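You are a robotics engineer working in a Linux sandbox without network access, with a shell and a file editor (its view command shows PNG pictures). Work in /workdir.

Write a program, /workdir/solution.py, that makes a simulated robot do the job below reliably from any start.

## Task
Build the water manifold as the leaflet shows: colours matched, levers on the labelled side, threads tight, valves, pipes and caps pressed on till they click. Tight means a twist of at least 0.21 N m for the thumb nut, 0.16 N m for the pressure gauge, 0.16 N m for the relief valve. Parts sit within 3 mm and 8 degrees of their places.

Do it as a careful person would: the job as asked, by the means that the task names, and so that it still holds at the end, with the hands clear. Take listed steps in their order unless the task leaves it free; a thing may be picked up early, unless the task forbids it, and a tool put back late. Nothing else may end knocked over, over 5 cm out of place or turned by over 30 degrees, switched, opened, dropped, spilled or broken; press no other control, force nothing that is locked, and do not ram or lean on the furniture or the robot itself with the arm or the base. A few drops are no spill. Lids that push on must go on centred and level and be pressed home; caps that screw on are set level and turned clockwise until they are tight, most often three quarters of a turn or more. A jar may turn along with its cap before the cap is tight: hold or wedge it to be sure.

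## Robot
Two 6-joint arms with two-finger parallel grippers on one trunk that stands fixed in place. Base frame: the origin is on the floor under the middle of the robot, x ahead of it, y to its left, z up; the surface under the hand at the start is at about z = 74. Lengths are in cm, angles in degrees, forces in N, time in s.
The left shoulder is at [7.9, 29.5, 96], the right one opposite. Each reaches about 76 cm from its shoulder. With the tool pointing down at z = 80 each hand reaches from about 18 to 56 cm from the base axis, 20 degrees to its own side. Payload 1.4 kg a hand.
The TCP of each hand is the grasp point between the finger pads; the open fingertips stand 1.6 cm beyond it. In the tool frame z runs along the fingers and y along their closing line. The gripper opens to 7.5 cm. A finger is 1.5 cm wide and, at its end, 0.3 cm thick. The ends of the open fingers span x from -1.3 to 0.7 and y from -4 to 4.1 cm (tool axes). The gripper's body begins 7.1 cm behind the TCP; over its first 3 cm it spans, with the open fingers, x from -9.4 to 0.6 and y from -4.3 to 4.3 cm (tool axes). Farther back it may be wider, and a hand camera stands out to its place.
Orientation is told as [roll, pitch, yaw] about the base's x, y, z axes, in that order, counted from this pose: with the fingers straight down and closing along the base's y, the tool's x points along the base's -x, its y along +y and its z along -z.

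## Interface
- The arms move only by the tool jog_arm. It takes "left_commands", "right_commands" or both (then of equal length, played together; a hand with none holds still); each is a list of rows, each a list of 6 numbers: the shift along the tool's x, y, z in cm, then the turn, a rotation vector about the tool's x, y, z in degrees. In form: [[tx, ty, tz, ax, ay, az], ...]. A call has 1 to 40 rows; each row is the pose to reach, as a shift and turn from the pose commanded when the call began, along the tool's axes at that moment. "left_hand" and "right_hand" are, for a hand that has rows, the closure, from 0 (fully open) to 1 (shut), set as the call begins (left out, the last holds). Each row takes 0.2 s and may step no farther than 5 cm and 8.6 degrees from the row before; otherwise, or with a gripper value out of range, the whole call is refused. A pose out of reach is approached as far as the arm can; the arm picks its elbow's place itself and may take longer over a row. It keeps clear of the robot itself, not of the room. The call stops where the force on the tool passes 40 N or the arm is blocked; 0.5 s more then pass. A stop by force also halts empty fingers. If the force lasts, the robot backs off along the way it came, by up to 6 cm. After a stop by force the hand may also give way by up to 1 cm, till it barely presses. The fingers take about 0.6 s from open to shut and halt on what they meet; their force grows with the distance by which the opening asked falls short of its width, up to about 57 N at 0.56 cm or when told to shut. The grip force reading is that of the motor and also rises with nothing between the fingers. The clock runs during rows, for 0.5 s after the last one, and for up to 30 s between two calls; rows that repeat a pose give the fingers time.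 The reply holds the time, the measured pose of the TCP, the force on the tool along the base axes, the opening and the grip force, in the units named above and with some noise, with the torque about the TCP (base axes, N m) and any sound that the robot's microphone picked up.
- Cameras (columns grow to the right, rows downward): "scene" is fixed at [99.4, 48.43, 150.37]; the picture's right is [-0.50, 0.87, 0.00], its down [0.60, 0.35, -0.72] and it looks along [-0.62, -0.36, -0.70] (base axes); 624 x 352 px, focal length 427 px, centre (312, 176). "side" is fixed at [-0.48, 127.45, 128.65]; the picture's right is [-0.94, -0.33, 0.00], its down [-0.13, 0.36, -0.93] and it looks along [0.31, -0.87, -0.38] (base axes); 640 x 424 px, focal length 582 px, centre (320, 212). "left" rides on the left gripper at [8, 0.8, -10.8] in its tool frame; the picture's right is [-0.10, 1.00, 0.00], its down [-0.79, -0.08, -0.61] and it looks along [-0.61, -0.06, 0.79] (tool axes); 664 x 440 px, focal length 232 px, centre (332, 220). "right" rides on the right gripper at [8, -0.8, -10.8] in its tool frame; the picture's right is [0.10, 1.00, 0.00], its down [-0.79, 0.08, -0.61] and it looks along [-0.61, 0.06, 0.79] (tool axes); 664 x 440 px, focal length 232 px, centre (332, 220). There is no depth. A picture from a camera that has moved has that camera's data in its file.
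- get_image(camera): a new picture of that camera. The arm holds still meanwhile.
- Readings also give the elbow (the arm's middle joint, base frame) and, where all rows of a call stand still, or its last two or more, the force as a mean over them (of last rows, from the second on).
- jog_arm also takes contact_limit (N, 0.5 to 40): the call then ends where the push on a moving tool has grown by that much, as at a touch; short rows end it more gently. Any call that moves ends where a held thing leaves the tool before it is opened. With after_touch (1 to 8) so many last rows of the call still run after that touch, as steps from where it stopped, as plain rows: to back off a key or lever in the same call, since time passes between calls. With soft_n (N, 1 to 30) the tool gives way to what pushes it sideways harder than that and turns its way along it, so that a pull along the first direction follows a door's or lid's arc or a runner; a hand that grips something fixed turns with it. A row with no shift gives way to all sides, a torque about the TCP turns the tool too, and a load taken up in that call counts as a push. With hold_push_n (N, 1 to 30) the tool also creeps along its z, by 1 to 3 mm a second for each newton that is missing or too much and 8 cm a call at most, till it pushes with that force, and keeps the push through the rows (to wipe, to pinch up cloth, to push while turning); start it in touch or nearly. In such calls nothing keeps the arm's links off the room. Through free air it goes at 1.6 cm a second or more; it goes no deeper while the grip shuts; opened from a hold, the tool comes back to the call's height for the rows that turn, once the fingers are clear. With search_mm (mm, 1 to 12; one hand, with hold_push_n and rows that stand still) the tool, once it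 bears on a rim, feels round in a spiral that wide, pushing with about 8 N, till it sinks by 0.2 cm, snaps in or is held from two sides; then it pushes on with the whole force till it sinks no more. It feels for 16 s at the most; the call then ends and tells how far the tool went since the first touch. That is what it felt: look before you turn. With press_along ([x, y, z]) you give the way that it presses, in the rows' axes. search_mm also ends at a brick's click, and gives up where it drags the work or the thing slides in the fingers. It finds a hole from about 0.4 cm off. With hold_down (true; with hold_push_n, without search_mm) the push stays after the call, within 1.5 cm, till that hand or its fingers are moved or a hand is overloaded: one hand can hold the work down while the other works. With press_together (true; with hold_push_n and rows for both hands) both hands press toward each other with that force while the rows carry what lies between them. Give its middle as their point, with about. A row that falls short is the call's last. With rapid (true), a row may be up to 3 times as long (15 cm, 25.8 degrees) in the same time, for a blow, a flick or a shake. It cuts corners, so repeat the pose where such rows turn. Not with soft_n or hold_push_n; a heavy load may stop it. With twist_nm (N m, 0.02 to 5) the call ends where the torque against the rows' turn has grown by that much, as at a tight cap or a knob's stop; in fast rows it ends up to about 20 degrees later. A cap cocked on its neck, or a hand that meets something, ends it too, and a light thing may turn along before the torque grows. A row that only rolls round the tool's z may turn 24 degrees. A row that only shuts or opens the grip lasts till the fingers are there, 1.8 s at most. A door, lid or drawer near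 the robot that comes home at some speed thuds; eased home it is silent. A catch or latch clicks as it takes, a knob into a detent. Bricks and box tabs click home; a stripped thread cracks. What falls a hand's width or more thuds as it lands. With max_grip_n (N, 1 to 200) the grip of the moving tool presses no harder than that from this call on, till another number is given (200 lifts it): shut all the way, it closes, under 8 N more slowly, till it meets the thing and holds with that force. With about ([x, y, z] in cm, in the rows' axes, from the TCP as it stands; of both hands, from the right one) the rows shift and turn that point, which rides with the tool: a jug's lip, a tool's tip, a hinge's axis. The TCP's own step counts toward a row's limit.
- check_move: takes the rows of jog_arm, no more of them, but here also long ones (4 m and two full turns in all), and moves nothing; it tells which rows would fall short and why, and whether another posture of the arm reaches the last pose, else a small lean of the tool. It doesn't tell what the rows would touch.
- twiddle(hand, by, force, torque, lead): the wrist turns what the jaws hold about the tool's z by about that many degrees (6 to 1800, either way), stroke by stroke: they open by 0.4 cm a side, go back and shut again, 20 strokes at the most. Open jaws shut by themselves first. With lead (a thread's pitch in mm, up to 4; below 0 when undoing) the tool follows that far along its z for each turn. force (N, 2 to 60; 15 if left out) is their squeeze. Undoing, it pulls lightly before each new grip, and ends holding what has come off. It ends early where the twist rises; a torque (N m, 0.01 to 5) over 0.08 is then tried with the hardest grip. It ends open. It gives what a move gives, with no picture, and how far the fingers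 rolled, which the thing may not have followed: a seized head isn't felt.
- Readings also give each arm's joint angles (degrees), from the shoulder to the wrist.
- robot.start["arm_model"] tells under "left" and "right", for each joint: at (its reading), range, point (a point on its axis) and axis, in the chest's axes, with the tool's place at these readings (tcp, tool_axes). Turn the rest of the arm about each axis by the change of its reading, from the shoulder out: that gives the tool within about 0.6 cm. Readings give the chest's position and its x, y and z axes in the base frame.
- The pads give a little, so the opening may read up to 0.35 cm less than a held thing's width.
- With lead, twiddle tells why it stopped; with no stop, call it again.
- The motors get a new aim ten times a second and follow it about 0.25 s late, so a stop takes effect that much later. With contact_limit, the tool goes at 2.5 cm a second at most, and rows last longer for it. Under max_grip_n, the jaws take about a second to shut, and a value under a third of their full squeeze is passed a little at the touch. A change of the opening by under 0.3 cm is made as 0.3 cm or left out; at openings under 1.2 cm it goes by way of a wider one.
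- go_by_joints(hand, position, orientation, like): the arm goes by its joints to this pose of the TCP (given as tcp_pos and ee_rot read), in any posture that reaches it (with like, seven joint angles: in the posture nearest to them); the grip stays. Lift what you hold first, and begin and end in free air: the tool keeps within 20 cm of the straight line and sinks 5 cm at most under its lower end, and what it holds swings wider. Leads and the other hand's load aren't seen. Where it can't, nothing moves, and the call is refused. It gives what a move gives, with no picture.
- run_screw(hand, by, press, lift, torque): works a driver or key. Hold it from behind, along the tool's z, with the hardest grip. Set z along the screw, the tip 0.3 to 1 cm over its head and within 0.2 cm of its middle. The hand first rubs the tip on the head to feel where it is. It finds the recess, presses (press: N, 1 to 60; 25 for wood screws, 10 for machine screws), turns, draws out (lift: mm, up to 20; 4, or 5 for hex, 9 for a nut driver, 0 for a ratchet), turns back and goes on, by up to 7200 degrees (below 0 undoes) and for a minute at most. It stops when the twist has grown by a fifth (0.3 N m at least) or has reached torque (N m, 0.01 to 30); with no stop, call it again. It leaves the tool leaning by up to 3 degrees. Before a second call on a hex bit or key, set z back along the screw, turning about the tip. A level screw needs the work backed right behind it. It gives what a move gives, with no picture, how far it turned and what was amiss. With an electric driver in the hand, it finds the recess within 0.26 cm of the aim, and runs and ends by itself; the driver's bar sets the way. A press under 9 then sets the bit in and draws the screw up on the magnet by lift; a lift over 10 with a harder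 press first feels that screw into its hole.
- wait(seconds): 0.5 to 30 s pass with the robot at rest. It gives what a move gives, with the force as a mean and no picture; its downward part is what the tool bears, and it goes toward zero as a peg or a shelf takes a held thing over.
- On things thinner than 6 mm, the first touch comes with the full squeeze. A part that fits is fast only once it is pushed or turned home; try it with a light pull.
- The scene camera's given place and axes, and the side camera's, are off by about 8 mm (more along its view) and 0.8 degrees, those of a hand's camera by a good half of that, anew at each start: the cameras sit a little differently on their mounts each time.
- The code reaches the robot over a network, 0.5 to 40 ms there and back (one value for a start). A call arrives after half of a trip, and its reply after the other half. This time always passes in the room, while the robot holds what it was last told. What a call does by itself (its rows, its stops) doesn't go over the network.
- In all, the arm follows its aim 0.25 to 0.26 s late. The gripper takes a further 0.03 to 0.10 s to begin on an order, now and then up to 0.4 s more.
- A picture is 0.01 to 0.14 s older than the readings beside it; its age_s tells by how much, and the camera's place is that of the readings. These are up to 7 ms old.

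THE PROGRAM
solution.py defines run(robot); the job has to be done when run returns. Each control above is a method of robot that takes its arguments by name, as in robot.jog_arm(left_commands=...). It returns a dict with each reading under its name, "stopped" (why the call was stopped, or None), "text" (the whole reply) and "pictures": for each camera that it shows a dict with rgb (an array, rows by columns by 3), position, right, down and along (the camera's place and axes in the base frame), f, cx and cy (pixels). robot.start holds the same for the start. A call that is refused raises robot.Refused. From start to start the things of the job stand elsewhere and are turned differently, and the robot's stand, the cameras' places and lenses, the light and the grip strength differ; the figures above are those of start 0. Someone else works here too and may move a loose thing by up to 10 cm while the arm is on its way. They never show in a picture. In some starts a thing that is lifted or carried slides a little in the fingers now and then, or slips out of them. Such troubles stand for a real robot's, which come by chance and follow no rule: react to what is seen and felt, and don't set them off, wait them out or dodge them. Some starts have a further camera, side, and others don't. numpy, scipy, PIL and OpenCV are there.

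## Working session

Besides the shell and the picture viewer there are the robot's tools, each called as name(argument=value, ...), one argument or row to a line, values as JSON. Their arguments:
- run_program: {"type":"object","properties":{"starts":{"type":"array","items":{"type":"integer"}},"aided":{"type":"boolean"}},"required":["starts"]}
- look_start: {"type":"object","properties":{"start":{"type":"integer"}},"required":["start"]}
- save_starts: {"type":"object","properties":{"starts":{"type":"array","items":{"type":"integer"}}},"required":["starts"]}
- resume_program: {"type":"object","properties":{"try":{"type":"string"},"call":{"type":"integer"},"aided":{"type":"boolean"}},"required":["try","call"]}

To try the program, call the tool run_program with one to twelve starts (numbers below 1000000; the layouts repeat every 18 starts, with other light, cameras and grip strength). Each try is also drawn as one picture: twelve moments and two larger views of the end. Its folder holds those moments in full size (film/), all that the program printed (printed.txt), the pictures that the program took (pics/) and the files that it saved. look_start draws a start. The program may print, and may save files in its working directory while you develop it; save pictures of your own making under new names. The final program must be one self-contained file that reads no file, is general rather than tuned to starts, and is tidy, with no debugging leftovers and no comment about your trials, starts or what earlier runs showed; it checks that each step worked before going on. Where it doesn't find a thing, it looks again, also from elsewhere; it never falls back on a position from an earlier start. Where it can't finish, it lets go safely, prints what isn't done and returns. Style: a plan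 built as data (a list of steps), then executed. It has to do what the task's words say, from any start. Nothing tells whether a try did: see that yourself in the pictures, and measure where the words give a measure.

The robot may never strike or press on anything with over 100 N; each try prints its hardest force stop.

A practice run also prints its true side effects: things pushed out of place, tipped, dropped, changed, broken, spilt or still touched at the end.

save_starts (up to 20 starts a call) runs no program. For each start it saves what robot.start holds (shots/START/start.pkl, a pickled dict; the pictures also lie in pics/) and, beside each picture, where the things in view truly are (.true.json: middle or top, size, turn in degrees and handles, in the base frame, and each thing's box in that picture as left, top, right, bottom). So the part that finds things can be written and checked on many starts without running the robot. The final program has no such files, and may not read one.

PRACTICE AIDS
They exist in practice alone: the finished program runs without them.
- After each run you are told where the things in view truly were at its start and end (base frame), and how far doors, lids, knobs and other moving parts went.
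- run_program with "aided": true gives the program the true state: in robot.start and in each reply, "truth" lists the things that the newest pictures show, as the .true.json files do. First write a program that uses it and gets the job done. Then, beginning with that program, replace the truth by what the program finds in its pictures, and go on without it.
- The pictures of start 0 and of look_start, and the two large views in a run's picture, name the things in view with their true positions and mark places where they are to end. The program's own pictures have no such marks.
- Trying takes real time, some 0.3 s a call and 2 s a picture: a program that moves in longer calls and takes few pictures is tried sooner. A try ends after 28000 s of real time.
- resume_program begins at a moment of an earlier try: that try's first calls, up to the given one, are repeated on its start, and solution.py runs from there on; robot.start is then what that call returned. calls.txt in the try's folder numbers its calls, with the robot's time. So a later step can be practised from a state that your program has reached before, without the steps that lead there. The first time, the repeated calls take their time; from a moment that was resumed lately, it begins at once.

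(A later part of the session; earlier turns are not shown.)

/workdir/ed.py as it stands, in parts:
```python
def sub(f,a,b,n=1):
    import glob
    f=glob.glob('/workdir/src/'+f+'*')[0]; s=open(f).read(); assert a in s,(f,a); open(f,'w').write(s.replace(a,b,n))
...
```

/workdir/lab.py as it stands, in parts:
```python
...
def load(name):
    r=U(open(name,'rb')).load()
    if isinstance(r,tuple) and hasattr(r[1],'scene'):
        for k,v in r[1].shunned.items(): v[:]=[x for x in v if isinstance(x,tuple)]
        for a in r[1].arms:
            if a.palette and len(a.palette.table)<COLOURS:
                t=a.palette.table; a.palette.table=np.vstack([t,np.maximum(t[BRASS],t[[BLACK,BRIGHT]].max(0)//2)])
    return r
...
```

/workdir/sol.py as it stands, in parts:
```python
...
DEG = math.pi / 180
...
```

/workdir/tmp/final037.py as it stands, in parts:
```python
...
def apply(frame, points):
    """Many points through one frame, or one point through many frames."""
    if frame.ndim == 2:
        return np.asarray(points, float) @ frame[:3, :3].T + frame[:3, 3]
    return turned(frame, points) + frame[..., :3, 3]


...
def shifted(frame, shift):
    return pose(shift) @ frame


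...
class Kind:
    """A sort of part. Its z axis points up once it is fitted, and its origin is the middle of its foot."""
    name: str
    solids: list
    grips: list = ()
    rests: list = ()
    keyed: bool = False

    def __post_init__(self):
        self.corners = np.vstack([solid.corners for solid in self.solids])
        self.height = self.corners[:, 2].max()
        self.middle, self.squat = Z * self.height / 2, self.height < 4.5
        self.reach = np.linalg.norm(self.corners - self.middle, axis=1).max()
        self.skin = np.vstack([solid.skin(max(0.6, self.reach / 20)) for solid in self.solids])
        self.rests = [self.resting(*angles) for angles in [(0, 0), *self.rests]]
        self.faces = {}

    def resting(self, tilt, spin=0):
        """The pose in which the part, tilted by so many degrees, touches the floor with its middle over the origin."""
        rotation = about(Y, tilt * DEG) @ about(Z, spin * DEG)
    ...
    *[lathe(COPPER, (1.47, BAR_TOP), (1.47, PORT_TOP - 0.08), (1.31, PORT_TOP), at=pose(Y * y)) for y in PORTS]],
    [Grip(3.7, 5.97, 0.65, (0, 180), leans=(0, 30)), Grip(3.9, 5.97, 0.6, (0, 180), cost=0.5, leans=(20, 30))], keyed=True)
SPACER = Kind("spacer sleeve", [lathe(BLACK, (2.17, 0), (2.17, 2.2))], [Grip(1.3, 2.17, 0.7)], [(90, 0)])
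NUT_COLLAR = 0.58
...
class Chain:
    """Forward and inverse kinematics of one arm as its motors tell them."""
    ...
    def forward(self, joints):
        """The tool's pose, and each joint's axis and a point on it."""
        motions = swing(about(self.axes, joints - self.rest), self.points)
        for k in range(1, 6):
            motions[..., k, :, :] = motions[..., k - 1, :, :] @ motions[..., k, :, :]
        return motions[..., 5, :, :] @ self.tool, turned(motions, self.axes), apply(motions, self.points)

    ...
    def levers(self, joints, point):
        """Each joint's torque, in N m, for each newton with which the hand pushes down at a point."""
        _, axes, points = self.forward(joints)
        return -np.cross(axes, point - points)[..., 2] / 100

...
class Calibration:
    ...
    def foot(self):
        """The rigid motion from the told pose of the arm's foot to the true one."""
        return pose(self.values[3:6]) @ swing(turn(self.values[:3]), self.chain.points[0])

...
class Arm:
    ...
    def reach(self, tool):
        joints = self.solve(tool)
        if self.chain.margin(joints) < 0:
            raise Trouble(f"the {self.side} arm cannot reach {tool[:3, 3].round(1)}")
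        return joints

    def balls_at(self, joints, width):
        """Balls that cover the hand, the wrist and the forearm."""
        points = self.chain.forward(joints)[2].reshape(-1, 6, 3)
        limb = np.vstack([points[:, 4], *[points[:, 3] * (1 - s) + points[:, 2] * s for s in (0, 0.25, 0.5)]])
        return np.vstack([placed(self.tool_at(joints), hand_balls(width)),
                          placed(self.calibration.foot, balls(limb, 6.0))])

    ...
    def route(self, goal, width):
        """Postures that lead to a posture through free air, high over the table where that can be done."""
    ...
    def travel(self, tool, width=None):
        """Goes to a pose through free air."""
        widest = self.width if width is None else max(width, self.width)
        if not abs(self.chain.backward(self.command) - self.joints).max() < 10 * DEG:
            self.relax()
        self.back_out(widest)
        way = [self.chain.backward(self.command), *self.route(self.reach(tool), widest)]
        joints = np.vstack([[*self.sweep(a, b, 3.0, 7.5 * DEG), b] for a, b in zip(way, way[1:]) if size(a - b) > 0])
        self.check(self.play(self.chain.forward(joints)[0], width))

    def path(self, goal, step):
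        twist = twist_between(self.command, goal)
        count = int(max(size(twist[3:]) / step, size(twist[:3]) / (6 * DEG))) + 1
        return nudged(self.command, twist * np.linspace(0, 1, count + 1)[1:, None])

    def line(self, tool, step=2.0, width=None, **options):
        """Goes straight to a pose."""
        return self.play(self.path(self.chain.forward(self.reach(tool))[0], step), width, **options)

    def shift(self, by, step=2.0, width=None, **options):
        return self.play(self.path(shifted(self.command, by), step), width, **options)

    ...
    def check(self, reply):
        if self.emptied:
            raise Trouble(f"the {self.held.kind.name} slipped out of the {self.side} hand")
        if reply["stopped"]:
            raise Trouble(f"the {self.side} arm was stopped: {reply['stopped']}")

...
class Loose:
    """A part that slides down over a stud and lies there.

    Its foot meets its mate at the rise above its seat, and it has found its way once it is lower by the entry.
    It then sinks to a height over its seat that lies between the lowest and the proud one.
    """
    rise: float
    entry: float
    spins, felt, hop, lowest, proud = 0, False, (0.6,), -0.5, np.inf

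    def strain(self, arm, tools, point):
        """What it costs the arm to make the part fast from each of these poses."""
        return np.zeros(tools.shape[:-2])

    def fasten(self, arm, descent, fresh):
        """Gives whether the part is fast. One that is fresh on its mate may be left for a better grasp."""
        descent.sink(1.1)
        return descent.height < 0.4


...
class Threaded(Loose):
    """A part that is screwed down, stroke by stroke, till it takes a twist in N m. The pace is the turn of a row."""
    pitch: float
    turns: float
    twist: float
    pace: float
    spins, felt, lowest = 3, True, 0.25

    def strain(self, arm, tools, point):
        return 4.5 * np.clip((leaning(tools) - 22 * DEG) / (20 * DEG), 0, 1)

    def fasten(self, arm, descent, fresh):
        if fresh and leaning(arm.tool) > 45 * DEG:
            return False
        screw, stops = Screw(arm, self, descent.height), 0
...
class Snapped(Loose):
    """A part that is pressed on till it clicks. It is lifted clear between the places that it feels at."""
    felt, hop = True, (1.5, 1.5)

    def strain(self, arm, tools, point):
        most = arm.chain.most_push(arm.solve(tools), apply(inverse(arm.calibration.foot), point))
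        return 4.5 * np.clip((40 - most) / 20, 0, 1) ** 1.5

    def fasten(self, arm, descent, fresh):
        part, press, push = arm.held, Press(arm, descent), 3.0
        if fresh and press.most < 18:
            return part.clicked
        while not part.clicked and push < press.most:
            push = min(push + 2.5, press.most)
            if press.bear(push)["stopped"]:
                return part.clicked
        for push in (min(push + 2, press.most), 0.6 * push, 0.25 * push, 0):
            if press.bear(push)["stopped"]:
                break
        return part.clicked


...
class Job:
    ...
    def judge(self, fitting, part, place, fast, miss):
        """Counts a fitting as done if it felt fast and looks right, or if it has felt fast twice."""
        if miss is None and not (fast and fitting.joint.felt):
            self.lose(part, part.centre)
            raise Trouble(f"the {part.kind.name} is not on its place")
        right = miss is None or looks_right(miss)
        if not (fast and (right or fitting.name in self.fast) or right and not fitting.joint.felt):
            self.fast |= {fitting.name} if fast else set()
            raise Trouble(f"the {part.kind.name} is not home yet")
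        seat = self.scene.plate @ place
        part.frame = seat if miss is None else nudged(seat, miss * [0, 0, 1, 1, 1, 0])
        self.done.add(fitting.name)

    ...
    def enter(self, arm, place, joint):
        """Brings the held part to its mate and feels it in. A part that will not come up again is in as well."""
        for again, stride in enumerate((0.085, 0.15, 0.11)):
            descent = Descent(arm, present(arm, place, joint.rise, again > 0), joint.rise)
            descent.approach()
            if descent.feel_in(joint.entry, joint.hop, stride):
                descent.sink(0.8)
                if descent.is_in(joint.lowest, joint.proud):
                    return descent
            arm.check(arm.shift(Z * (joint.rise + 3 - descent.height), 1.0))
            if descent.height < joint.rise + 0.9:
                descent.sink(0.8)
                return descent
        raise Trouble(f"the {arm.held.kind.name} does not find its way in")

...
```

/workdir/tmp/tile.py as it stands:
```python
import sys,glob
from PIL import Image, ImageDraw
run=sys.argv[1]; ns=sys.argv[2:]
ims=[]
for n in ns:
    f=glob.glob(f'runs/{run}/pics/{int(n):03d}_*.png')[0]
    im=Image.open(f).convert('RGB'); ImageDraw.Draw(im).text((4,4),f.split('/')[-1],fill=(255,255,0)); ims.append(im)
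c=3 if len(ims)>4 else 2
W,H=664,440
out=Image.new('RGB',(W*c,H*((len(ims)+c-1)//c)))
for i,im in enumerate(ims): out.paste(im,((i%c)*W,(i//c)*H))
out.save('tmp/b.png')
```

```bash
cd /workdir; cat > tmp/tl.py <<'E'
import sys,glob,os,json
run=sys.argv[1]; lo,hi=float(sys.argv[2]),float(sys.argv[3])
P=sorted([p for p in glob.glob(f'runs/{run}/pics/*.png') if not os.path.basename(p).startswith('000')],key=lambda p:int(os.path.basename(p).split('_')[0]))
k=0; t0=0; line=''
for l in open(f'runs/{run}/calls.txt'):
    n,t,_,name=l.split()[:4]; t=float(t)
    if name=='get_image':
        p=P[k]; k+=1
        if lo<=t<=hi: print(line,'->',n,round(t),os.path.basename(p)[:-4],[round(x) for x in json.load(open(p[:-3]+'json'))['position']])
        line=''
    elif name=='jog_arm': line+=f' {t-t0:.1f}'
    t0=t
E
./py tmp/tl.py 037_start158 1850 2250; ls runs/037_start158/film
```

```text
 6.5 -> 1216 1852 1282_right [39, -27, 95]
 1.2 0.7 -> 1220 1855 1286_right [39, -27, 93]
 1.3 0.7 0.7 0.7 0.8 0.7 0.7 0.7 0.7 1.4 1.5 1.0 -> 1234 1867 1300_right [39, -27, 95]
 5.2 -> 1237 1873 1303_right [26, -6, 93]
 0.9 0.7 0.7 0.8 0.7 0.7 0.7 0.8 0.9 1.1 1.4 5.3 3.9 -> 1252 1893 1319_left [23, 13, 94]
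 1.0 0.8 0.7 -> 1257 1896 1324_left [23, 13, 91]
 1.3 0.7 0.7 0.7 0.7 1.4 1.5 1.0 -> 1267 1905 1334_left [23, 13, 94]
 3.3 -> 1270 1909 1337_left [36, 17, 103]
 1.2 0.9 0.7 -> 1275 1913 1342_left [37, 17, 101]
 1.0 0.8 0.7 0.7 0.7 0.7 0.8 0.7 0.9 0.9 0.8 0.7 0.7 0.8 0.8 0.7 0.7 0.7 0.8 0.7 1.1 0.9 1.0 0.9 1.2 1.3 -> 1303 1936 1370_left [37, 17, 101]
 6.4 4.3 -> 1307 1948 1374_right [43, -57, 83]
 1.2 0.7 0.7 -> 1312 1951 1379_right [42, -57, 80]
 1.3 0.7 1.5 1.5 1.1 -> 1319 1958 1386_right [42, -56, 82]
 6.4 -> 1322 1966 1389_right [32, -11, 97]
 0.9 0.7 0.7 0.8 0.7 0.7 0.7 0.9 1.2 1.3 4.0 5.3 -> 1336 1985 1404_left [25, 3, 93]
 1.4 0.7 0.7 -> 1341 1988 1409_left [25, 3, 90]
 1.2 0.7 0.9 0.7 0.7 0.7 0.7 0.8 0.7 1.3 1.5 1.0 -> 1355 2000 1423_left [25, 3, 93]
 3.3 -> 1358 2005 1426_left [36, 13, 101]
 1.1 0.7 0.7 0.7 0.8 -> 1365 2010 1433_left [36, 13, 101]
 0.9 0.7 0.7 0.7 0.8 0.7 0.7 0.9 0.7 1.0 0.7 0.9 0.7 0.8 0.8 0.7 0.8 0.7 1.1 0.9 1.0 0.9 1.1 1.4 -> 1391 2031 1459_left [36, 13, 100]
 4.5 3.4 -> 1395 2040 1463_right [37, -25, 92]
 1.1 0.7 0.7 -> 1400 2043 1468_right [37, -24, 90]
 1.3 0.7 0.7 0.8 0.7 0.7 0.7 0.7 0.8 1.3 1.5 1.0 -> 1414 2055 1482_right [37, -25, 92]
 3.9 -> 1417 2060 1485_right [43, -11, 101]
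 1.3 1.0 0.7 -> 1422 2064 1490_right [43, -10, 99]
 1.0 0.7 0.7 0.8 0.7 0.7 0.7 0.8 0.7 0.7 0.7 0.7 1.2 1.1 1.3 1.1 1.2 1.1 1.1 1.1 1.2 1.1 1.1 1.4 1.5 4.6 -> 1450 2094 1519_right [26, -31, 90]
 0.9 0.7 0.7 0.7 0.8 0.7 0.7 0.7 0.7 1.0 1.1 1.3 1.3 -> 1465 2107 1534_right [26, -31, 91]
 1.1 0.7 -> 1469 2110 1538_right [26, -32, 90]
 1.2 1.5 1.6 0.9 -> 1475 2116 1544_right [25, -32, 92]
 4.4 -> 1478 2121 1547_right [34, 1, 101]
 1.2 -> 1481 2123 1550_right [34, 1, 100]
 1.1 0.7 0.7 0.8 0.7 0.7 0.7 0.8 0.7 0.9 0.9 1.0 0.7 0.7 0.7 0.8 0.7 0.7 0.8 1.1 1.1 0.9 1.0 1.1 1.3 -> 1508 2146 1577_right [33, 1, 100]
 7.5 -> 1511 2154 1580_right [42, -39, 88]
 1.4 0.8 0.7 -> 1516 2158 1585_right [42, -38, 85]
 1.3 0.7 0.7 0.7 0.7 0.8 0.7 0.7 0.7 1.9 1.5 1.0 -> 1530 2171 1599_right [41, -39, 86]
 5.7 -> 1533 2177 1602_right [30, -17, 85]
 1.0 0.7 0.7 0.8 0.7 0.7 0.7 0.7 0.8 0.9 1.1 1.4 6.9 6.1 -> 1549 2202 1619_left [35, 9, 82]
 1.1 0.7 0.7 -> 1554 2205 1624_left [34, 9, 80]
 1.2 0.8 0.7 0.7 0.7 0.8 0.7 0.7 0.7 1.5 1.5 1.0 -> 1568 2217 1638_left [34, 9, 82]
 6.6 -> 1571 2225 1641_left [30, 6, 97]
00_0s.png
01_54s.png
02_142s.png
03_232s.png
04_360s.png
05_693s.png
06_855s.png
07_1175s.png
08_1446s.png
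09_1781s.png
10_2432s.png
11_2612s.png
```

```bash
cd /workdir; ./py tmp/tile.py 037_start158 1468 1482 1485 1490 1519 1550; ./py tmp/tl.py 037_start157 1600 2150 | grep -B3 -A2 "1.1 1.1 1.1"; echo; ./py tmp/tl.py 037_start150 1600 2250 | grep -B3 -A2 "1.1 1.1 1.1";  echo; ./py tmp/tl.py 037_start149 1600 2450 | grep -B3 -A2 "1.1 1.1 1.1" | cut -c1-300
```

```text
 1.2 1.4 1.5 1.0 -> 1371 2015 1439_right [36, -33, 91]
 4.7 -> 1374 2020 1442_right [43, -6, 100]
 1.2 0.7 0.9 0.7 -> 1380 2025 1448_right [43, -6, 99]
 1.0 0.8 0.7 0.7 0.9 0.7 0.7 0.7 0.8 0.7 0.7 0.7 0.8 0.7 0.7 1.1 1.2 1.1 1.1 1.2 1.1 1.1 1.1 1.1 1.2 1.1 1.1 1.1 1.4 1.3 4.2 -> 1413 2059 1481_right [22, -10, 91]
 0.9 0.7 0.8 0.7 0.7 0.8 0.7 0.7 0.9 1.2 1.3 5.2 4.8 -> 1428 2079 1497_left [24, 8, 93]
 1.0 0.7 0.8 -> 1433 2083 1502_left [24, 8, 91]
```

View /workdir/tmp/b.png

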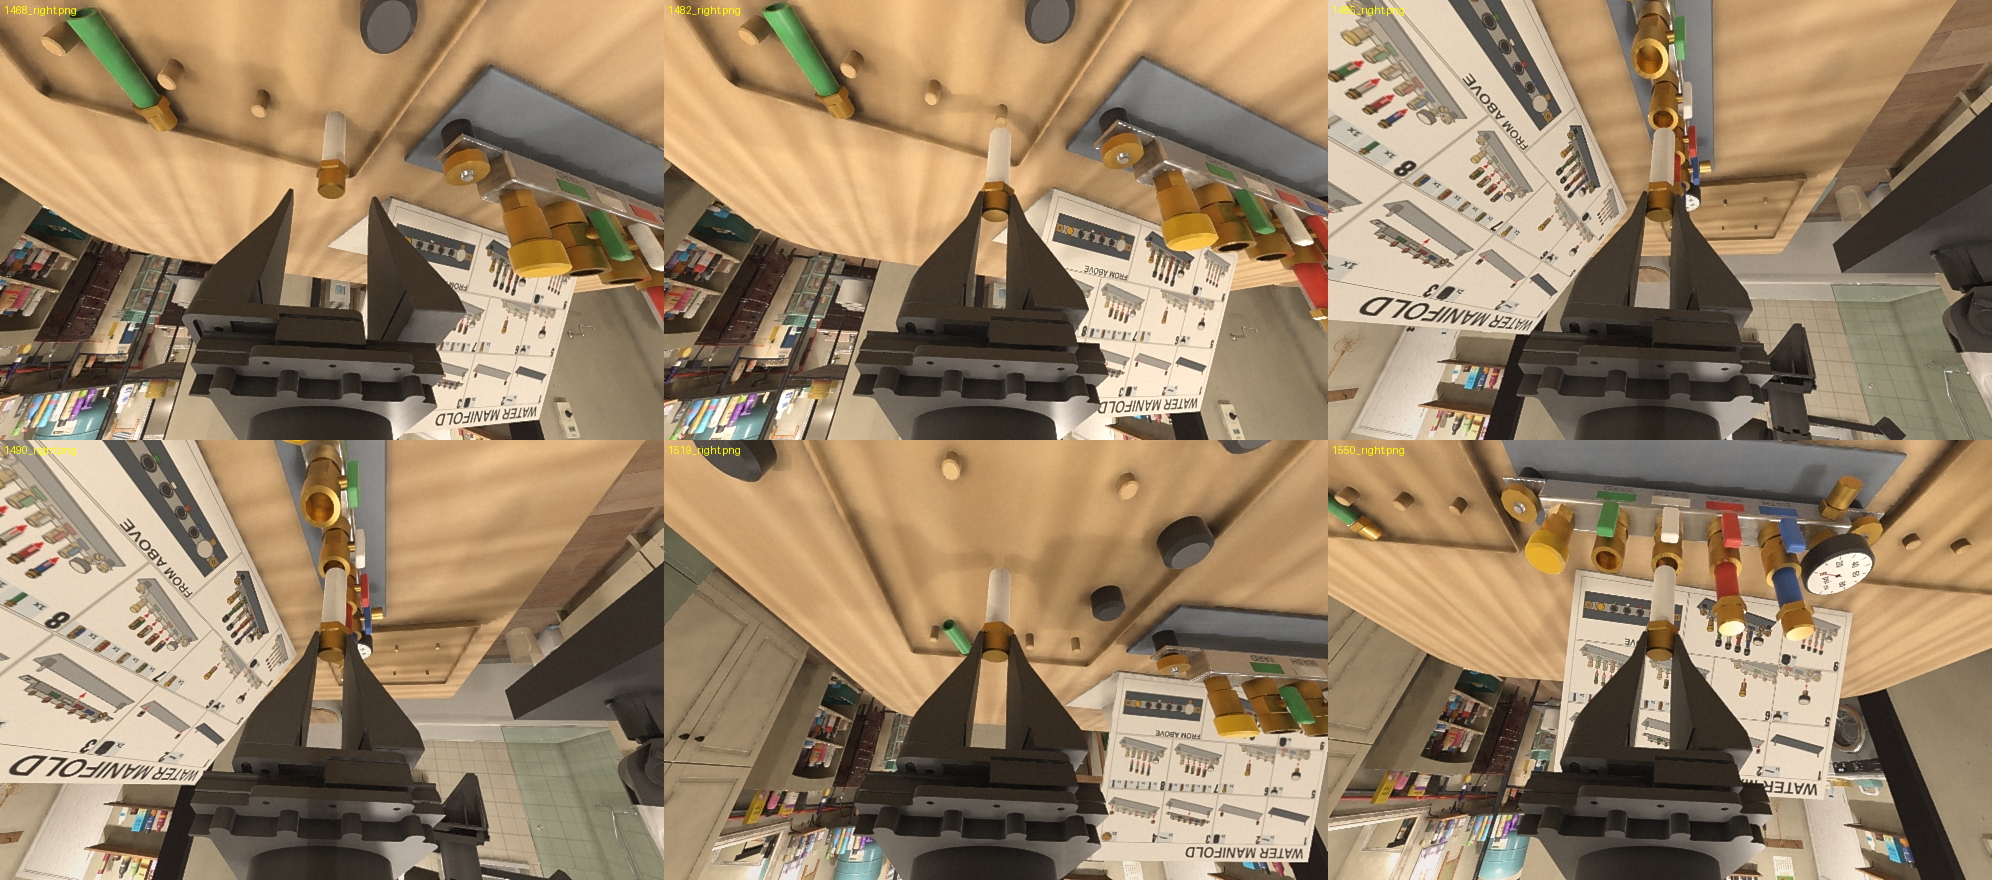

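```bash
cd /workdir; cat > tmp/hops.py <<'E'
import sys,glob,re,collections; sys.path.insert(0,'/workdir')
from lab import *
rows=[]
for run in sorted(sum([glob.glob(f'runs/{b}_*') for b in sys.argv[1:]],[])):
    if not os.path.exists(run+'/dbg.txt'): continue
    L={x[0]:x for x in rec.load(run)}
    lines=open(run+'/dbg.txt').read().split('\n'); name=None; cur=None
    for l in lines:
        m=re.match(r'\[(\d+)\]\s+(\w+)(.*)',l)
        if not m: continue
        n=int(m[1])
        if m[2]=='checkpoint': name=m[3].split('==')[-1].split(' sim')[0].strip(); cur=None
        if m[2]=='mount':
            side=L[n][2]['camera']; r=L[n-1][3]; cur=dict(run=run[5:],n=n,name=name,side=side,rot=r[side+'_ee_rot'],hits=m[3].split()[:2],hops=0,steps=0,F=0,last=None,j=r[side+'_joint angles'])
        if m[2]=='step' and cur:
            if cur['steps']==0: rows.append(cur)
            cur['steps']+=1; kw=L[n][2]
            if len(kw[cur['side']+'_commands'])>1: cur['hops']+=1; cur['last']=m[3].split(']')[0]+']'
for kind in ('spacer','bar','thumb','pressure','relief','valve','pipe','cap'):
    R=[r for r in rows if r['name'].startswith(kind)]; h=np.array([r['hops'] for r in R]); y=np.array([abs(r['rot'][2]) for r in R])
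    print(kind,len(R),'with hops',(h>0).sum(),'>5',(h>5).sum(),'| yaw>55:',(y>55).sum(),(h[y>55]>0).sum(),(h[y>55]>5).sum())
for r in rows:
    if r['hops']>3: print(r['run'],r['n'],r['name'],r['side'],r['rot'],r['hits'],r['hops'],r['last'])
E
./py tmp/hops.py 033 034 036
```

```text
spacer 68 with hops 7 >5 3 | yaw>55: 18 3 1
bar 34 with hops 5 >5 2 | yaw>55: 0 0 0
thumb 67 with hops 29 >5 25 | yaw>55: 61 27 24
pressure 33 with hops 10 >5 7 | yaw>55: 14 9 7
relief 45 with hops 24 >5 22 | yaw>55: 19 10 9
valve 133 with hops 15 >5 4 | yaw>55: 39 6 3
pipe 139 with hops 33 >5 13 | yaw>55: 14 7 5
cap 121 with hops 25 >5 10 | yaw>55: 15 6 3
033_start105 699 pressure gauge right [4.0, -28.7, 74.0] ['181', '301'] 21  [-0.19 -0.11]
033_start106 234 bar left [-2.0, -3.9, 0.9] ['117', '156'] 6  [-0.09  0.08]
033_start107 628 thumb nut at the far end right [5.1, -17.6, 100.5] ['132', '183'] 29  [0.25 0.06]
033_start108 527 thumb nut at the far end right [-1.4, -19.9, 104.7] ['128', '173'] 7  [-0.13  0.01]
033_start108 1337 pipe 1 right [2.6, -32.7, 40.8] ['231', '327'] 33  [0.02 0.28]
033_start109 277 thumb nut at the inlet end left [-1.1, 17.5, 94.1] ['245', '369'] 5  [-0.01  0.11]
033_start109 993 relief valve right [0.2, -3.0, 28.1] ['303', '465'] 17  [-0.09  0.18]
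033_start111 682 pressure gauge right [1.9, -5.9, 152.3] ['278', '444'] 33  [0.02 0.28]
033_start111 791 relief valve right [0.6, 3.3, 47.4] ['205', '296'] 45  [ 0.07 -0.31]
033_start111 860 relief valve right [0.4, 2.7, 47.7] ['202', '299'] 15  [0.13 0.3 ]
033_start111 1516 cap 1 right [-0.4, -13.1, 49.1] ['228', '440'] 31  [0.17 0.21]
033_start111 1593 cap 2 right [0.3, -7.7, 48.5] ['285', '509'] 5  [-0.01  0.11]
033_start115 307 thumb nut at the inlet end left [-1.1, 5.0, 104.2] ['202', '343'] 16  [-0.01  0.19]
033_start115 1187 valve 4 left [0.3, -20.6, -1.0] ['510', '779'] 6  [-0.09  0.08]
033_start116 275 thumb nut at the inlet end left [1.8, 21.9, 88.5] ['232', '360'] 19  [-0.2   0.05]
033_start116 498 thumb nut at the far end right [-1.4, 10.8, -43.7] ['359', '491'] 18  [-0.16  0.13]
033_start116 1652 cap 1 right [-0.9, -20.0, 45.3] ['301', '487'] 45  [ 0.07 -0.31]
033_start116 1715 cap 1 right [-1.1, -19.1, 45.3] ['294', '497'] 4  [0.12 0.12]
033_start117 620 pressure gauge right [-2.6, -13.5, 74.8] ['208', '316'] 11  [ 0.11 -0.12]
033_start117 1343 pipe 3 right [-2.8, -4.0, 44.5] ['318', '463'] 11  [ 0.11 -0.12]
033_start119 300 thumb nut at the inlet end left [1.3, 9.7, 106.9] ['201', '365'] 18  [-0.16  0.13]
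034_start120 457 thumb nut at the far end left [2.0, -16.6, -60.3] ['202', '330'] 4  [0.07 0.07]
034_start121 521 thumb nut at the far end right [-2.0, -21.9, 106.3] ['140', '172'] 29  [0.25 0.06]
034_start121 1382 pipe 1 right [-1.0, -28.7, 77.2] ['174', '279'] 11  [ 0.11 -0.12]
034_start121 1580 pipe 3 right [1.3, -21.7, 31.3] ['399', '615'] 19  [-0.36  0.09]
034_start122 235 bar left [-0.8, -11.2, 1.3] ['159', '197'] 24  [ 0.02 -0.23]
034_start122 306 thumb nut at the inlet end left [2.6, 10.8, 106.7] ['210', '373'] 9  [-0.05 -0.13]
034_start122 498 thumb nut at the far end right [1.2, -20.7, 107.1] ['122', '185'] 12  [ 0.16 -0.05]
034_start122 802 relief valve right [0.7, -14.9, 48.2] ['267', '461'] 45  [ 0.07 -0.31]
034_start122 863 relief valve right [1.0, -15.3, 48.0] ['276', '456'] 17  [-0.16  0.31]
034_start123 248 spacer at the far end left [0.7, -39.9, -60.4] ['84', '104'] 4  [0.07 0.07]
034_start123 363 bar right [-0.6, -10.4, -0.7] ['159', '195'] 4  [0.07 0.07]
034_start123 586 thumb nut at the far end right [3.6, -20.8, 103.1] ['136', '177'] 16  [-0.01  0.19]
034_start123 1902 cap 1 right [3.3, -23.4, 58.3] ['223', '389'] 32  [0.1  0.25]
034_start124 484 thumb nut at the far end right [-0.7, -18.4, 106.5] ['127', '184'] 41  [-0.23 -0.2 ]
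034_start124 679 pressure gauge right [-0.6, -21.5, 76.4] ['173', '259'] 23  [-0.06 -0.22]
034_start124 853 relief valve right [-0.2, 2.9, 46.2] ['241', '305'] 16  [-0.01  0.19]
034_start124 899 relief valve right [-0.2, 2.6, 38.4] ['126', '313'] 45  [ 0.12 -0.55]
034_start124 972 relief valve right [0.2, 2.7, 38.4] ['135', '311'] 45  [ 0.09 -0.41]
034_start124 1589 relief valve right [-1.7, -0.1, 112.9] ['104', '236'] 30  [0.22 0.14]
034_start124 2245 valve 4 left [0.1, -6.5, -98.1] ['176', '342'] 24  [ 0.02 -0.23]
034_start124 2300 valve 4 left [-0.1, -6.9, -99.0] ['163', '337'] 16  [-0.01  0.34]
034_start125 501 thumb nut at the far end right [5.0, -18.9, 100.4] ['129', '180'] 27  [ 0.23 -0.1 ]
034_start125 704 pressure gauge right [2.8, -23.0, 71.3] ['179', '290'] 9  [-0.05 -0.13]
034_start125 1576 pipe 2 left [-1.3, -16.7, -40.3] ['321', '508'] 4  [0.07 0.07]
034_start125 1804 cap 2 right [1.1, -16.0, 44.6] ['358', '536'] 5  [-0.01  0.11]
034_start126 531 thumb nut at the far end right [-1.4, -19.9, 105.5] ['136', '175'] 28  [ 0.25 -0.02]
034_start126 1513 pipe 3 right [2.0, -21.8, 43.7] ['288', '448'] 45  [ 0.07 -0.31]
034_start126 1577 pipe 3 right [2.1, -21.9, 43.7] ['289', '451'] 23  [-0.11 -0.39]
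034_start126 1762 cap 2 right [0.1, -26.9, 75.8] ['181', '337'] 7  [-0.13  0.01]
034_start127 492 thumb nut at the inlet end left [-0.3, 17.8, 94.5] ['218', '372'] 7  [-0.13  0.01]
034_start127 868 thumb nut at the far end right [-2.9, -20.0, 103.7] ['143', '178'] 9  [-0.05 -0.13]
034_start127 1120 pressure gauge right [0.7, -36.5, 73.7] ['206', '292'] 12  [ 0.16 -0.05]
034_start127 1267 relief valve right [-1.2, -1.5, 58.5] ['190', '243'] 43  [-0.1 -0.3]
034_start127 1888 pipe 3 right [0.2, -7.2, 44.2] ['315', '477'] 39  [-0.3  -0.04]
034_start127 1982 pipe 4 right [0.0, -7.1, 41.5] ['326', '515'] 9  [-0.05 -0.13]
034_start128 838 relief valve right [3.3, -20.0, 58.0] ['244', '385'] 34  [-0.07  0.27]
034_start128 903 relief valve right [2.3, -21.1, 58.2] ['261', '400'] 17  [-0.16  0.31]
034_start128 948 relief valve right [2.4, -21.7, 57.7] ['236', '397'] 37  [-0.34  0.16]
034_start128 1049 relief valve right [1.5, -18.4, 24.8] ['326', '474'] 34  [-0.07  0.27]
034_start128 1786 pipe 3 left [0.0, -33.2, -89.1] ['156', '253'] 33  [0.02 0.28]
034_start128 2198 cap 4 right [2.5, -17.6, 40.8] ['374', '537'] 5  [-0.01  0.11]
034_start129 682 relief valve right [0.5, 1.9, 47.5] ['267', '348'] 15  [0.07 0.17]
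034_start129 893 valve 2 left [0.5, -8.6, 2.4] ['433', '657'] 5  [-0.01  0.11]
034_start131 263 thumb nut at the inlet end left [1.0, 7.2, 104.7] ['219', '353'] 15  [0.07 0.17]
034_start131 680 relief valve right [2.5, -4.5, 58.3] ['171', '233'] 19  [-0.2   0.05]
034_start131 1109 valve 3 left [0.6, 3.0, -73.9] ['207', '343'] 9  [-0.05 -0.13]
036_start136 218 spacer at the far end right [1.4, -4.4, 1.3] ['180', '192'] 6  [-0.09  0.08]
036_start136 321 thumb nut at the inlet end left [-1.2, -20.8, -61.3] ['135', '201'] 7  [-0.13  0.01]
036_start136 521 thumb nut at the far end right [0.5, 11.6, -58.2] ['292', '376'] 12  [ 0.16 -0.05]
036_start137 299 thumb nut at the inlet end left [1.6, 9.8, 107.3] ['238', '375'] 9  [-0.05 -0.13]
036_start137 1572 pipe 4 right [-0.7, -28.3, 72.1] ['208', '349'] 23  [-0.06 -0.22]
036_start138 650 relief valve right [2.0, -12.1, 62.5] ['201', '289'] 7  [-0.13  0.01]
036_start139 779 relief valve right [2.1, -13.4, 44.8] ['271', '406'] 28  [ 0.25 -0.02]
036_start139 1565 cap 1 right [3.2, -26.6, 13.6] ['457', '760'] 14  [0.14 0.12]
036_start139 1634 cap 2 right [1.5, -22.6, 44.8] ['315', '549'] 15  [0.07 0.17]
036_start139 1701 cap 3 right [2.1, -22.3, 32.6] ['404', '665'] 5  [-0.01  0.11]
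036_start139 1758 cap 4 right [2.2, -17.6, 29.5] ['409', '651'] 13  [0.17 0.04]
036_start140 480 thumb nut at the far end right [1.7, -20.7, 106.5] ['151', '178'] 38  [-0.29  0.04]
036_start140 821 relief valve right [0.7, -14.8, 47.8] ['303', '454'] 34  [-0.07  0.27]
036_start140 1870 cap 3 left [-2.3, -18.2, -27.1] ['425', '712'] 11  [ 0.11 -0.12]
036_start141 189 spacer at the far end left [1.0, -41.0, -61.0] ['86', '104'] 6  [-0.09  0.08]
036_start141 708 pressure gauge right [3.0, -27.1, 73.7] ['176', '303'] 5  [-0.01  0.11]
036_start141 865 relief valve right [1.9, -7.8, 43.6] ['276', '427'] 16  [-0.01  0.19]
036_start141 1445 pipe 1 left [1.6, -21.0, -30.9] ['320', '513'] 8  [-0.11 -0.08]
036_start142 442 thumb nut at the far end right [-1.3, -18.2, 106.1] ['141', '204'] 21  [-0.19 -0.11]
036_start142 616 pressure gauge right [-1.0, -19.8, 76.2] ['182', '294'] 4  [0.07 0.07]
036_start142 1539 cap 2 right [-0.6, -19.5, 47.7] ['298', '535'] 8  [-0.11 -0.08]
036_start143 626 pressure gauge right [2.7, -22.8, 71.5] ['185', '287'] 9  [-0.05 -0.13]
036_start143 1392 pipe 1 right [2.8, -21.4, 70.7] ['173', '276'] 24  [ 0.02 -0.23]
036_start144 326 thumb nut at the inlet end left [0.4, 13.4, 107.2] ['210', '370'] 6  [-0.09  0.08]
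036_start144 541 thumb nut at the far end right [-0.8, -19.7, 104.9] ['123', '173'] 20  [-0.21 -0.03]
036_start144 841 relief valve right [-0.4, -17.7, 59.8] ['201', '285'] 19  [-0.2   0.05]
036_start144 1800 cap 2 right [-0.2, -26.8, 76.1] ['196', '360'] 4  [0.07 0.07]
036_start145 558 thumb nut at the far end left [-4.0, -23.4, -53.8] ['181', '273'] 4  [0.07 0.07]
036_start145 916 relief valve right [-1.2, -2.4, 58.9] ['188', '233'] 33  [0.02 0.28]
036_start145 1314 valve 4 left [-4.2, -9.9, 8.5] ['469', '785'] 5  [-0.01  0.11]
036_start146 141 spacer at the inlet end left [-2.0, -6.1, 2.6] ['183', '186'] 28  [ 0.25 -0.02]
036_start146 435 thumb nut at the far end left [-2.2, -22.0, -56.9] ['172', '269'] 26  [ 0.17 -0.17]
036_start146 1249 pipe 1 left [-2.8, -12.6, -14.0] ['327', '557'] 5  [-0.01  0.11]
036_start146 1461 pipe 3 right [3.1, -29.3, 72.4] ['208', '319'] 43  [-0.1 -0.3]
036_start146 1838 cap 4 right [4.2, -24.3, 71.9] ['215', '380'] 9  [-0.05 -0.13]
036_start147 528 thumb nut at the far end right [2.6, -48.8, 74.2] ['104', '164'] 8  [-0.11 -0.08]
```

```bash
cd /workdir; ./py tmp/tl.py 037_start157 270 620 | cut -c1-330
```

```text
 7.0 -> 189 274 220_left [39, -5, 89]
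 1.0 0.7 0.7 0.8 0.7 -> 196 279 227_left [39, -5, 87]
 1.0 0.8 0.7 0.7 0.7 0.8 0.7 0.7 0.9 1.0 0.9 0.9 0.9 1.0 0.7 0.7 0.9 1.2 1.5 -> 217 296 249_left [39, -5, 84]
 5.5 -> 220 303 253_left [19, -2, 93]
 1.2 0.7 -> 224 306 257_left [19, -2, 91]
 1.5 0.7 0.8 0.7 0.7 1.3 1.5 0.8 -> 234 315 267_left [19, -1, 90]
 1.5 4.0 -> 238 321 272_left [36, 0, 95]
 1.5 0.7 0.7 0.7 0.7 0.8 0.8 0.8 1.0 0.7 0.8 0.7 0.7 0.7 -> 254 334 288_left [36, 0, 95]
 1.4 1.1 0.7 1.6 1.2 0.7 0.7 0.7 0.7 0.8 0.7 0.7 0.7 0.7 0.8 0.7 0.7 1.6 1.5 -> 275 352 310_left [31, 0, 99]
 3.0 -> 278 357 314_left [36, 0, 95]
 1.2 0.7 0.7 0.8 0.7 1.3 -> 286 363 322_left [38, -1, 93]
 1.2 0.9 1.3 2.0 4.4 -> 293 374 329_left [23, 0, 90]
 1.3 0.7 0.7 0.7 0.8 0.7 0.7 0.7 0.8 0.7 0.7 0.7 1.0 1.1 1.3 5.3 5.5 -> 312 398 350_right [22, -2, 92]
 1.2 0.7 0.7 0.8 -> 318 403 356_right [22, -2, 90]
 1.5 0.7 1.3 1.6 0.9 -> 325 410 363_right [21, -3, 90]
 1.4 4.0 -> 329 416 367_right [35, -2, 94]
 1.5 0.7 0.7 0.8 0.8 0.7 0.7 -> 338 423 377_right [35, -2, 94]
 1.2 0.7 0.9 0.7 0.7 0.7 0.8 0.7 0.7 1.2 0.9 1.0 0.7 0.7 0.7 1.0 1.1 1.3 -> 358 440 397_right [34, -3, 93]
 6.9 3.9 -> 362 452 402_left [33, 24, 92]
 1.4 0.7 0.8 0.7 0.7 0.7 0.8 0.7 -> 372 459 412_left [32, 24, 90]
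 1.0 0.7 1.4 1.5 1.0 -> 379 466 419_left [33, 24, 92]
 4.1 -> 382 471 423_left [43, 9, 97]
 1.2 0.7 0.7 -> 387 475 428_left [44, 9, 96]
```

```bash
cd /workdir; ./py tmp/tile.py 037_start157 267 272 288 310 314 322
```

```text
(no output)
```

View /workdir/tmp/b.png

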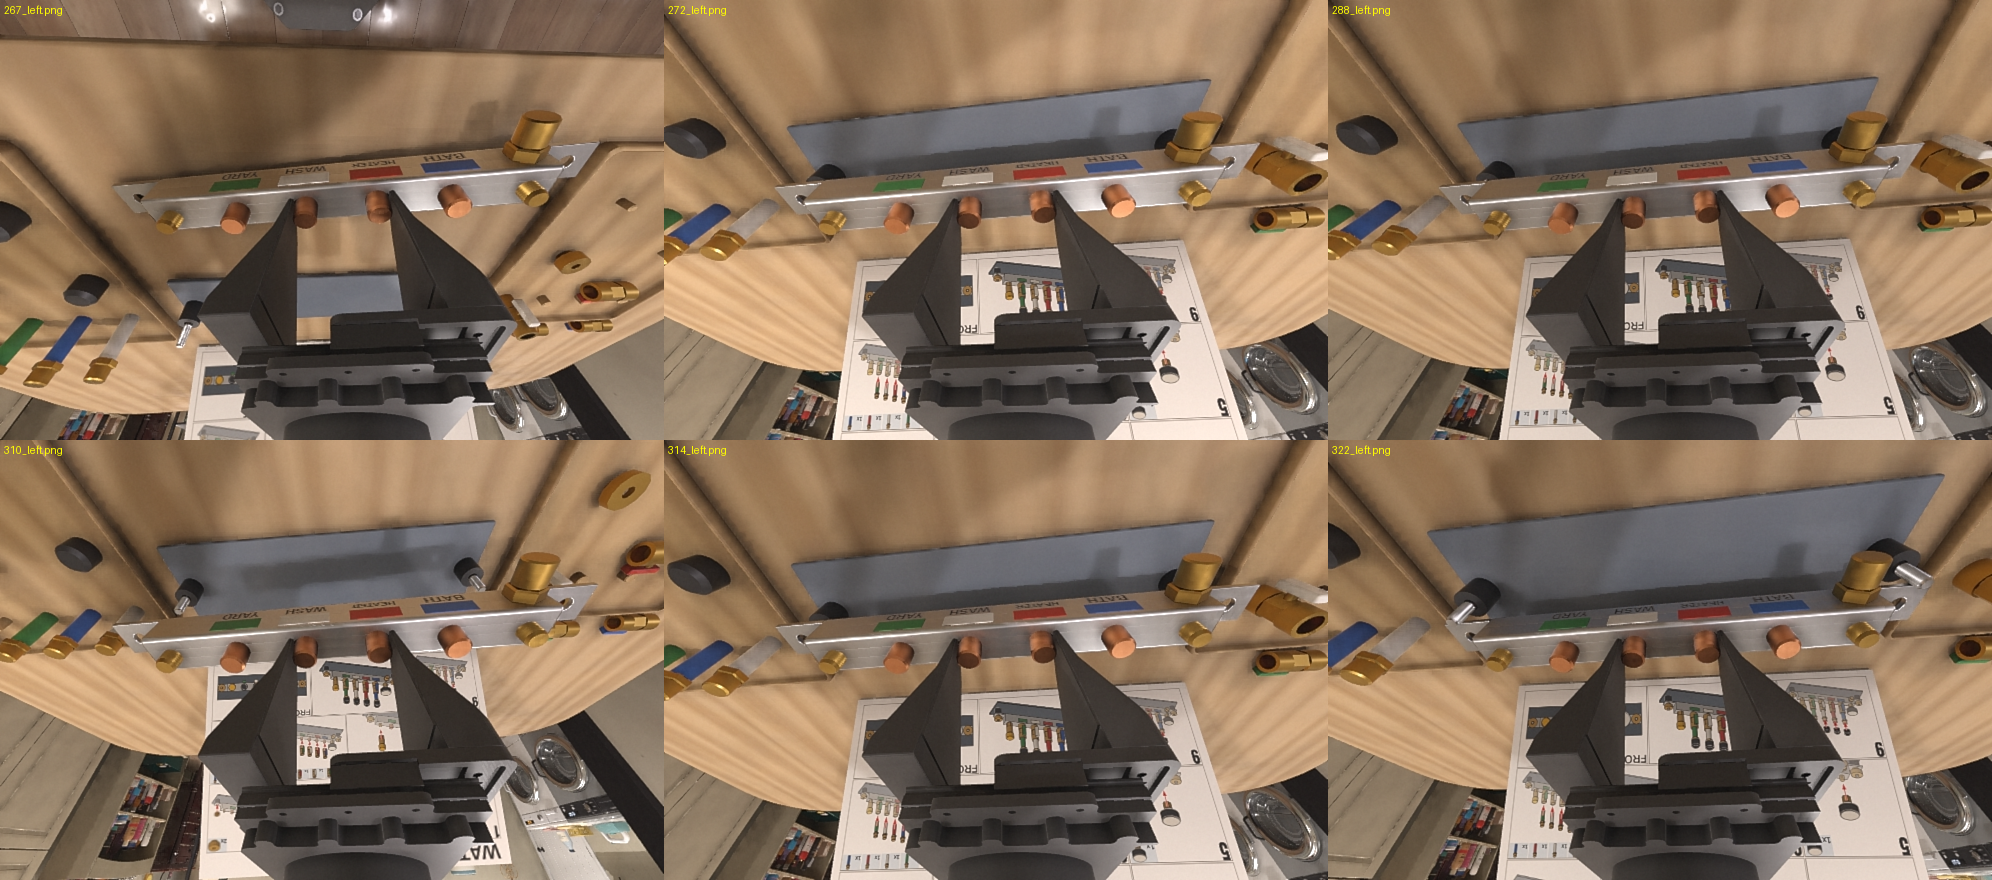

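```bash
cd /workdir; ./py - <<'E'
from ed import *
sub('25','''    keyed: bool = False

    def __post_init__(self):
        self.corners = np.vstack([solid.corners for solid in self.solids])
        self.height''','''    keyed: bool = False
    weight: float = 0.0

    def __post_init__(self):
        self.corners = np.vstack([solid.corners for solid in self.solids])
        self.height''')
sub('25','''its origin is the middle of its foot."""''','''its origin is the middle of its foot.

    The weight, in N, is given where it is enough to bend the arm.
    """''')
sub('25','''leans=(20, 30))], keyed=True)''','''leans=(20, 30))],
    keyed=True, weight=5.6)''')
sub('50','''    def balls_at(self, joints, width):''','''    def braced(self, joints):
        """The joints to command for a posture, as the soft arm sags under the held part's weight."""
        if not (self.held and self.held.kind.weight):
            return joints
        point = apply(self.chain.forward(joints)[0] @ self.hold, self.held.kind.middle)
        sag = self.held.kind.weight * self.chain.levers(joints, point) / Chain.STIFFNESS
        return np.clip(joints - sag, *(self.chain.limits + [0.5 * DEG, -0.5 * DEG]).T)

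    def balls_at(self, joints, width):''')
sub('50','''*self.route(self.reach(tool), widest)]''','''*map(self.braced, self.route(self.reach(tool), widest))]''')
sub('50','''self.chain.forward(self.reach(tool))[0], step), width''','''self.chain.forward(self.braced(self.reach(tool)))[0], step), width''')
sub('90','''arm.check(arm.shift(Z * (joint.rise + 3 - descent.height), 1.0))''','''arm.check(arm.line(shifted(arm.tool, Z * (joint.rise + 3 - descent.height)), 1.0))''')
sub('90','''        if miss is None and not (fast and fitting.joint.felt):''','''        if miss is None and not (fast and fitting.joint.proven):''')
sub('85','''    It then sinks to a height over its seat that lies between the lowest and the proud one.
    """''','''    It then sinks to a height over its seat that lies between the lowest and the proud one.
    Where the joint is felt, a right look is not enough; where it is proven, by a twist or a click, it need not be seen.
    """''')
sub('85','''spins, felt, hop, lowest, proud = 0, False, (0.6,), -0.5, np.inf''','''spins, felt, proven, hop, lowest, proud = 0, False, False, (0.6,), -0.5, np.inf''')
sub('85','''spins, felt, lowest = 3, True, 0.25''','''spins, felt, proven, lowest = 3, True, True, 0.25''')
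sub('85','''felt, hop = True, (1.5, 1.5)''','''felt, proven, hop = True, True, (1.5, 1.5, 0.9, 0.4)''')
E
./build.sh; cat src/70_plan.py | sed -n 1,400p | grep -n "BAR" ; grep -n "BAR" src/60_world.py src/45_scene.py; grep -n "def missing" -A12 src/45_scene.py; grep -n "def floor" -A22 src/45_scene.py;  grep -n "def table_places" -A16 src/60_world.py
```

```text
35:                found.append(Grasp(frame, grip, grip.width if kind is BAR else 2 * points[:, 1].max()))
126:    if kind is BAR:
74:    def missing(self):
75-        """How many parts of each kind are not known to be anywhere."""
76-        counts = {kind: count - sum(part.kind is kind for part in self.parts) for kind, count in STOCK.items()}
77-        return {kind: count for kind, count in counts.items() if count > 0}
78-
79-    def forget(self, part):
80-        self.parts = [other for other in self.parts if other is not part]
81-
82-    def ground(self, part):
83-        """Raises a loose part that was measured too low, so that it rests on its floor."""
84-        lowest = apply(part.frame, part.kind.corners)[:, 2].min()
85-        part.frame = shifted(part.frame, Z * max(self.floor(part.centre[None])[0] - lowest, 0))
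86-
105:    def floor(self, places):
106-        """The height of what a loose thing would stand on."""
107-        height = np.full(places.shape[:-1], TABLE)
108-        stands = [(self.plate, PLATE_WIDTH, PLATE_LENGTH, PLATE_TOP),
109-                  *[(frame, TRAY_LENGTH, TRAY_WIDTH, TRAY_FLOOR) for frame in self.trays.values()]]
110-        for frame, length, width, top in stands:
111-            local = (places[..., :2] - frame[:2, 3]) @ frame[:2, :2]
112-            height[(abs(local) < [length / 2, width / 2]).all(-1)] = TABLE + top
113-        return height
114-
115-
187:def table_places(scene):
188-    """Places on the table, all round the plate, at which loose parts may lie."""
189-    places = apply(scene.plate, np.c_[tuple(combinations(np.arange(-22, 19, 2.0), np.arange(-56, 57, 2.0), [0]))])
190-    (stand,), foot = scene.leaflet[0]
191-    behind = stand.distance(apply(inverse(foot), places + Z)) < 0
192-    return places[~behind & (apply(inverse(scene.trunk), places)[:, 0] > 14)]
193-
194-
195-def leaflet_at(frame, spare):
196-    """The room that the leaflet's stand takes behind the middle of its foot edge, with some to spare."""
197-    half = LEAFLET_WIDTH / 2 + spare
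198-    return [([Solid([(LEAFLET_SLOPE * z + depth, y, z) for z in (0, LEAFLET_HEIGHT + spare) for y in (-half, half)
199-                     for depth in (-min(spare, 3.5), 25)], WHITE)], frame)]
200-
201-
202-def search_leaflet(shots, scene):
203-    """The pose of the leaflet's foot edge, where the table's wood ends behind the plate; None if it is not seen."""
```

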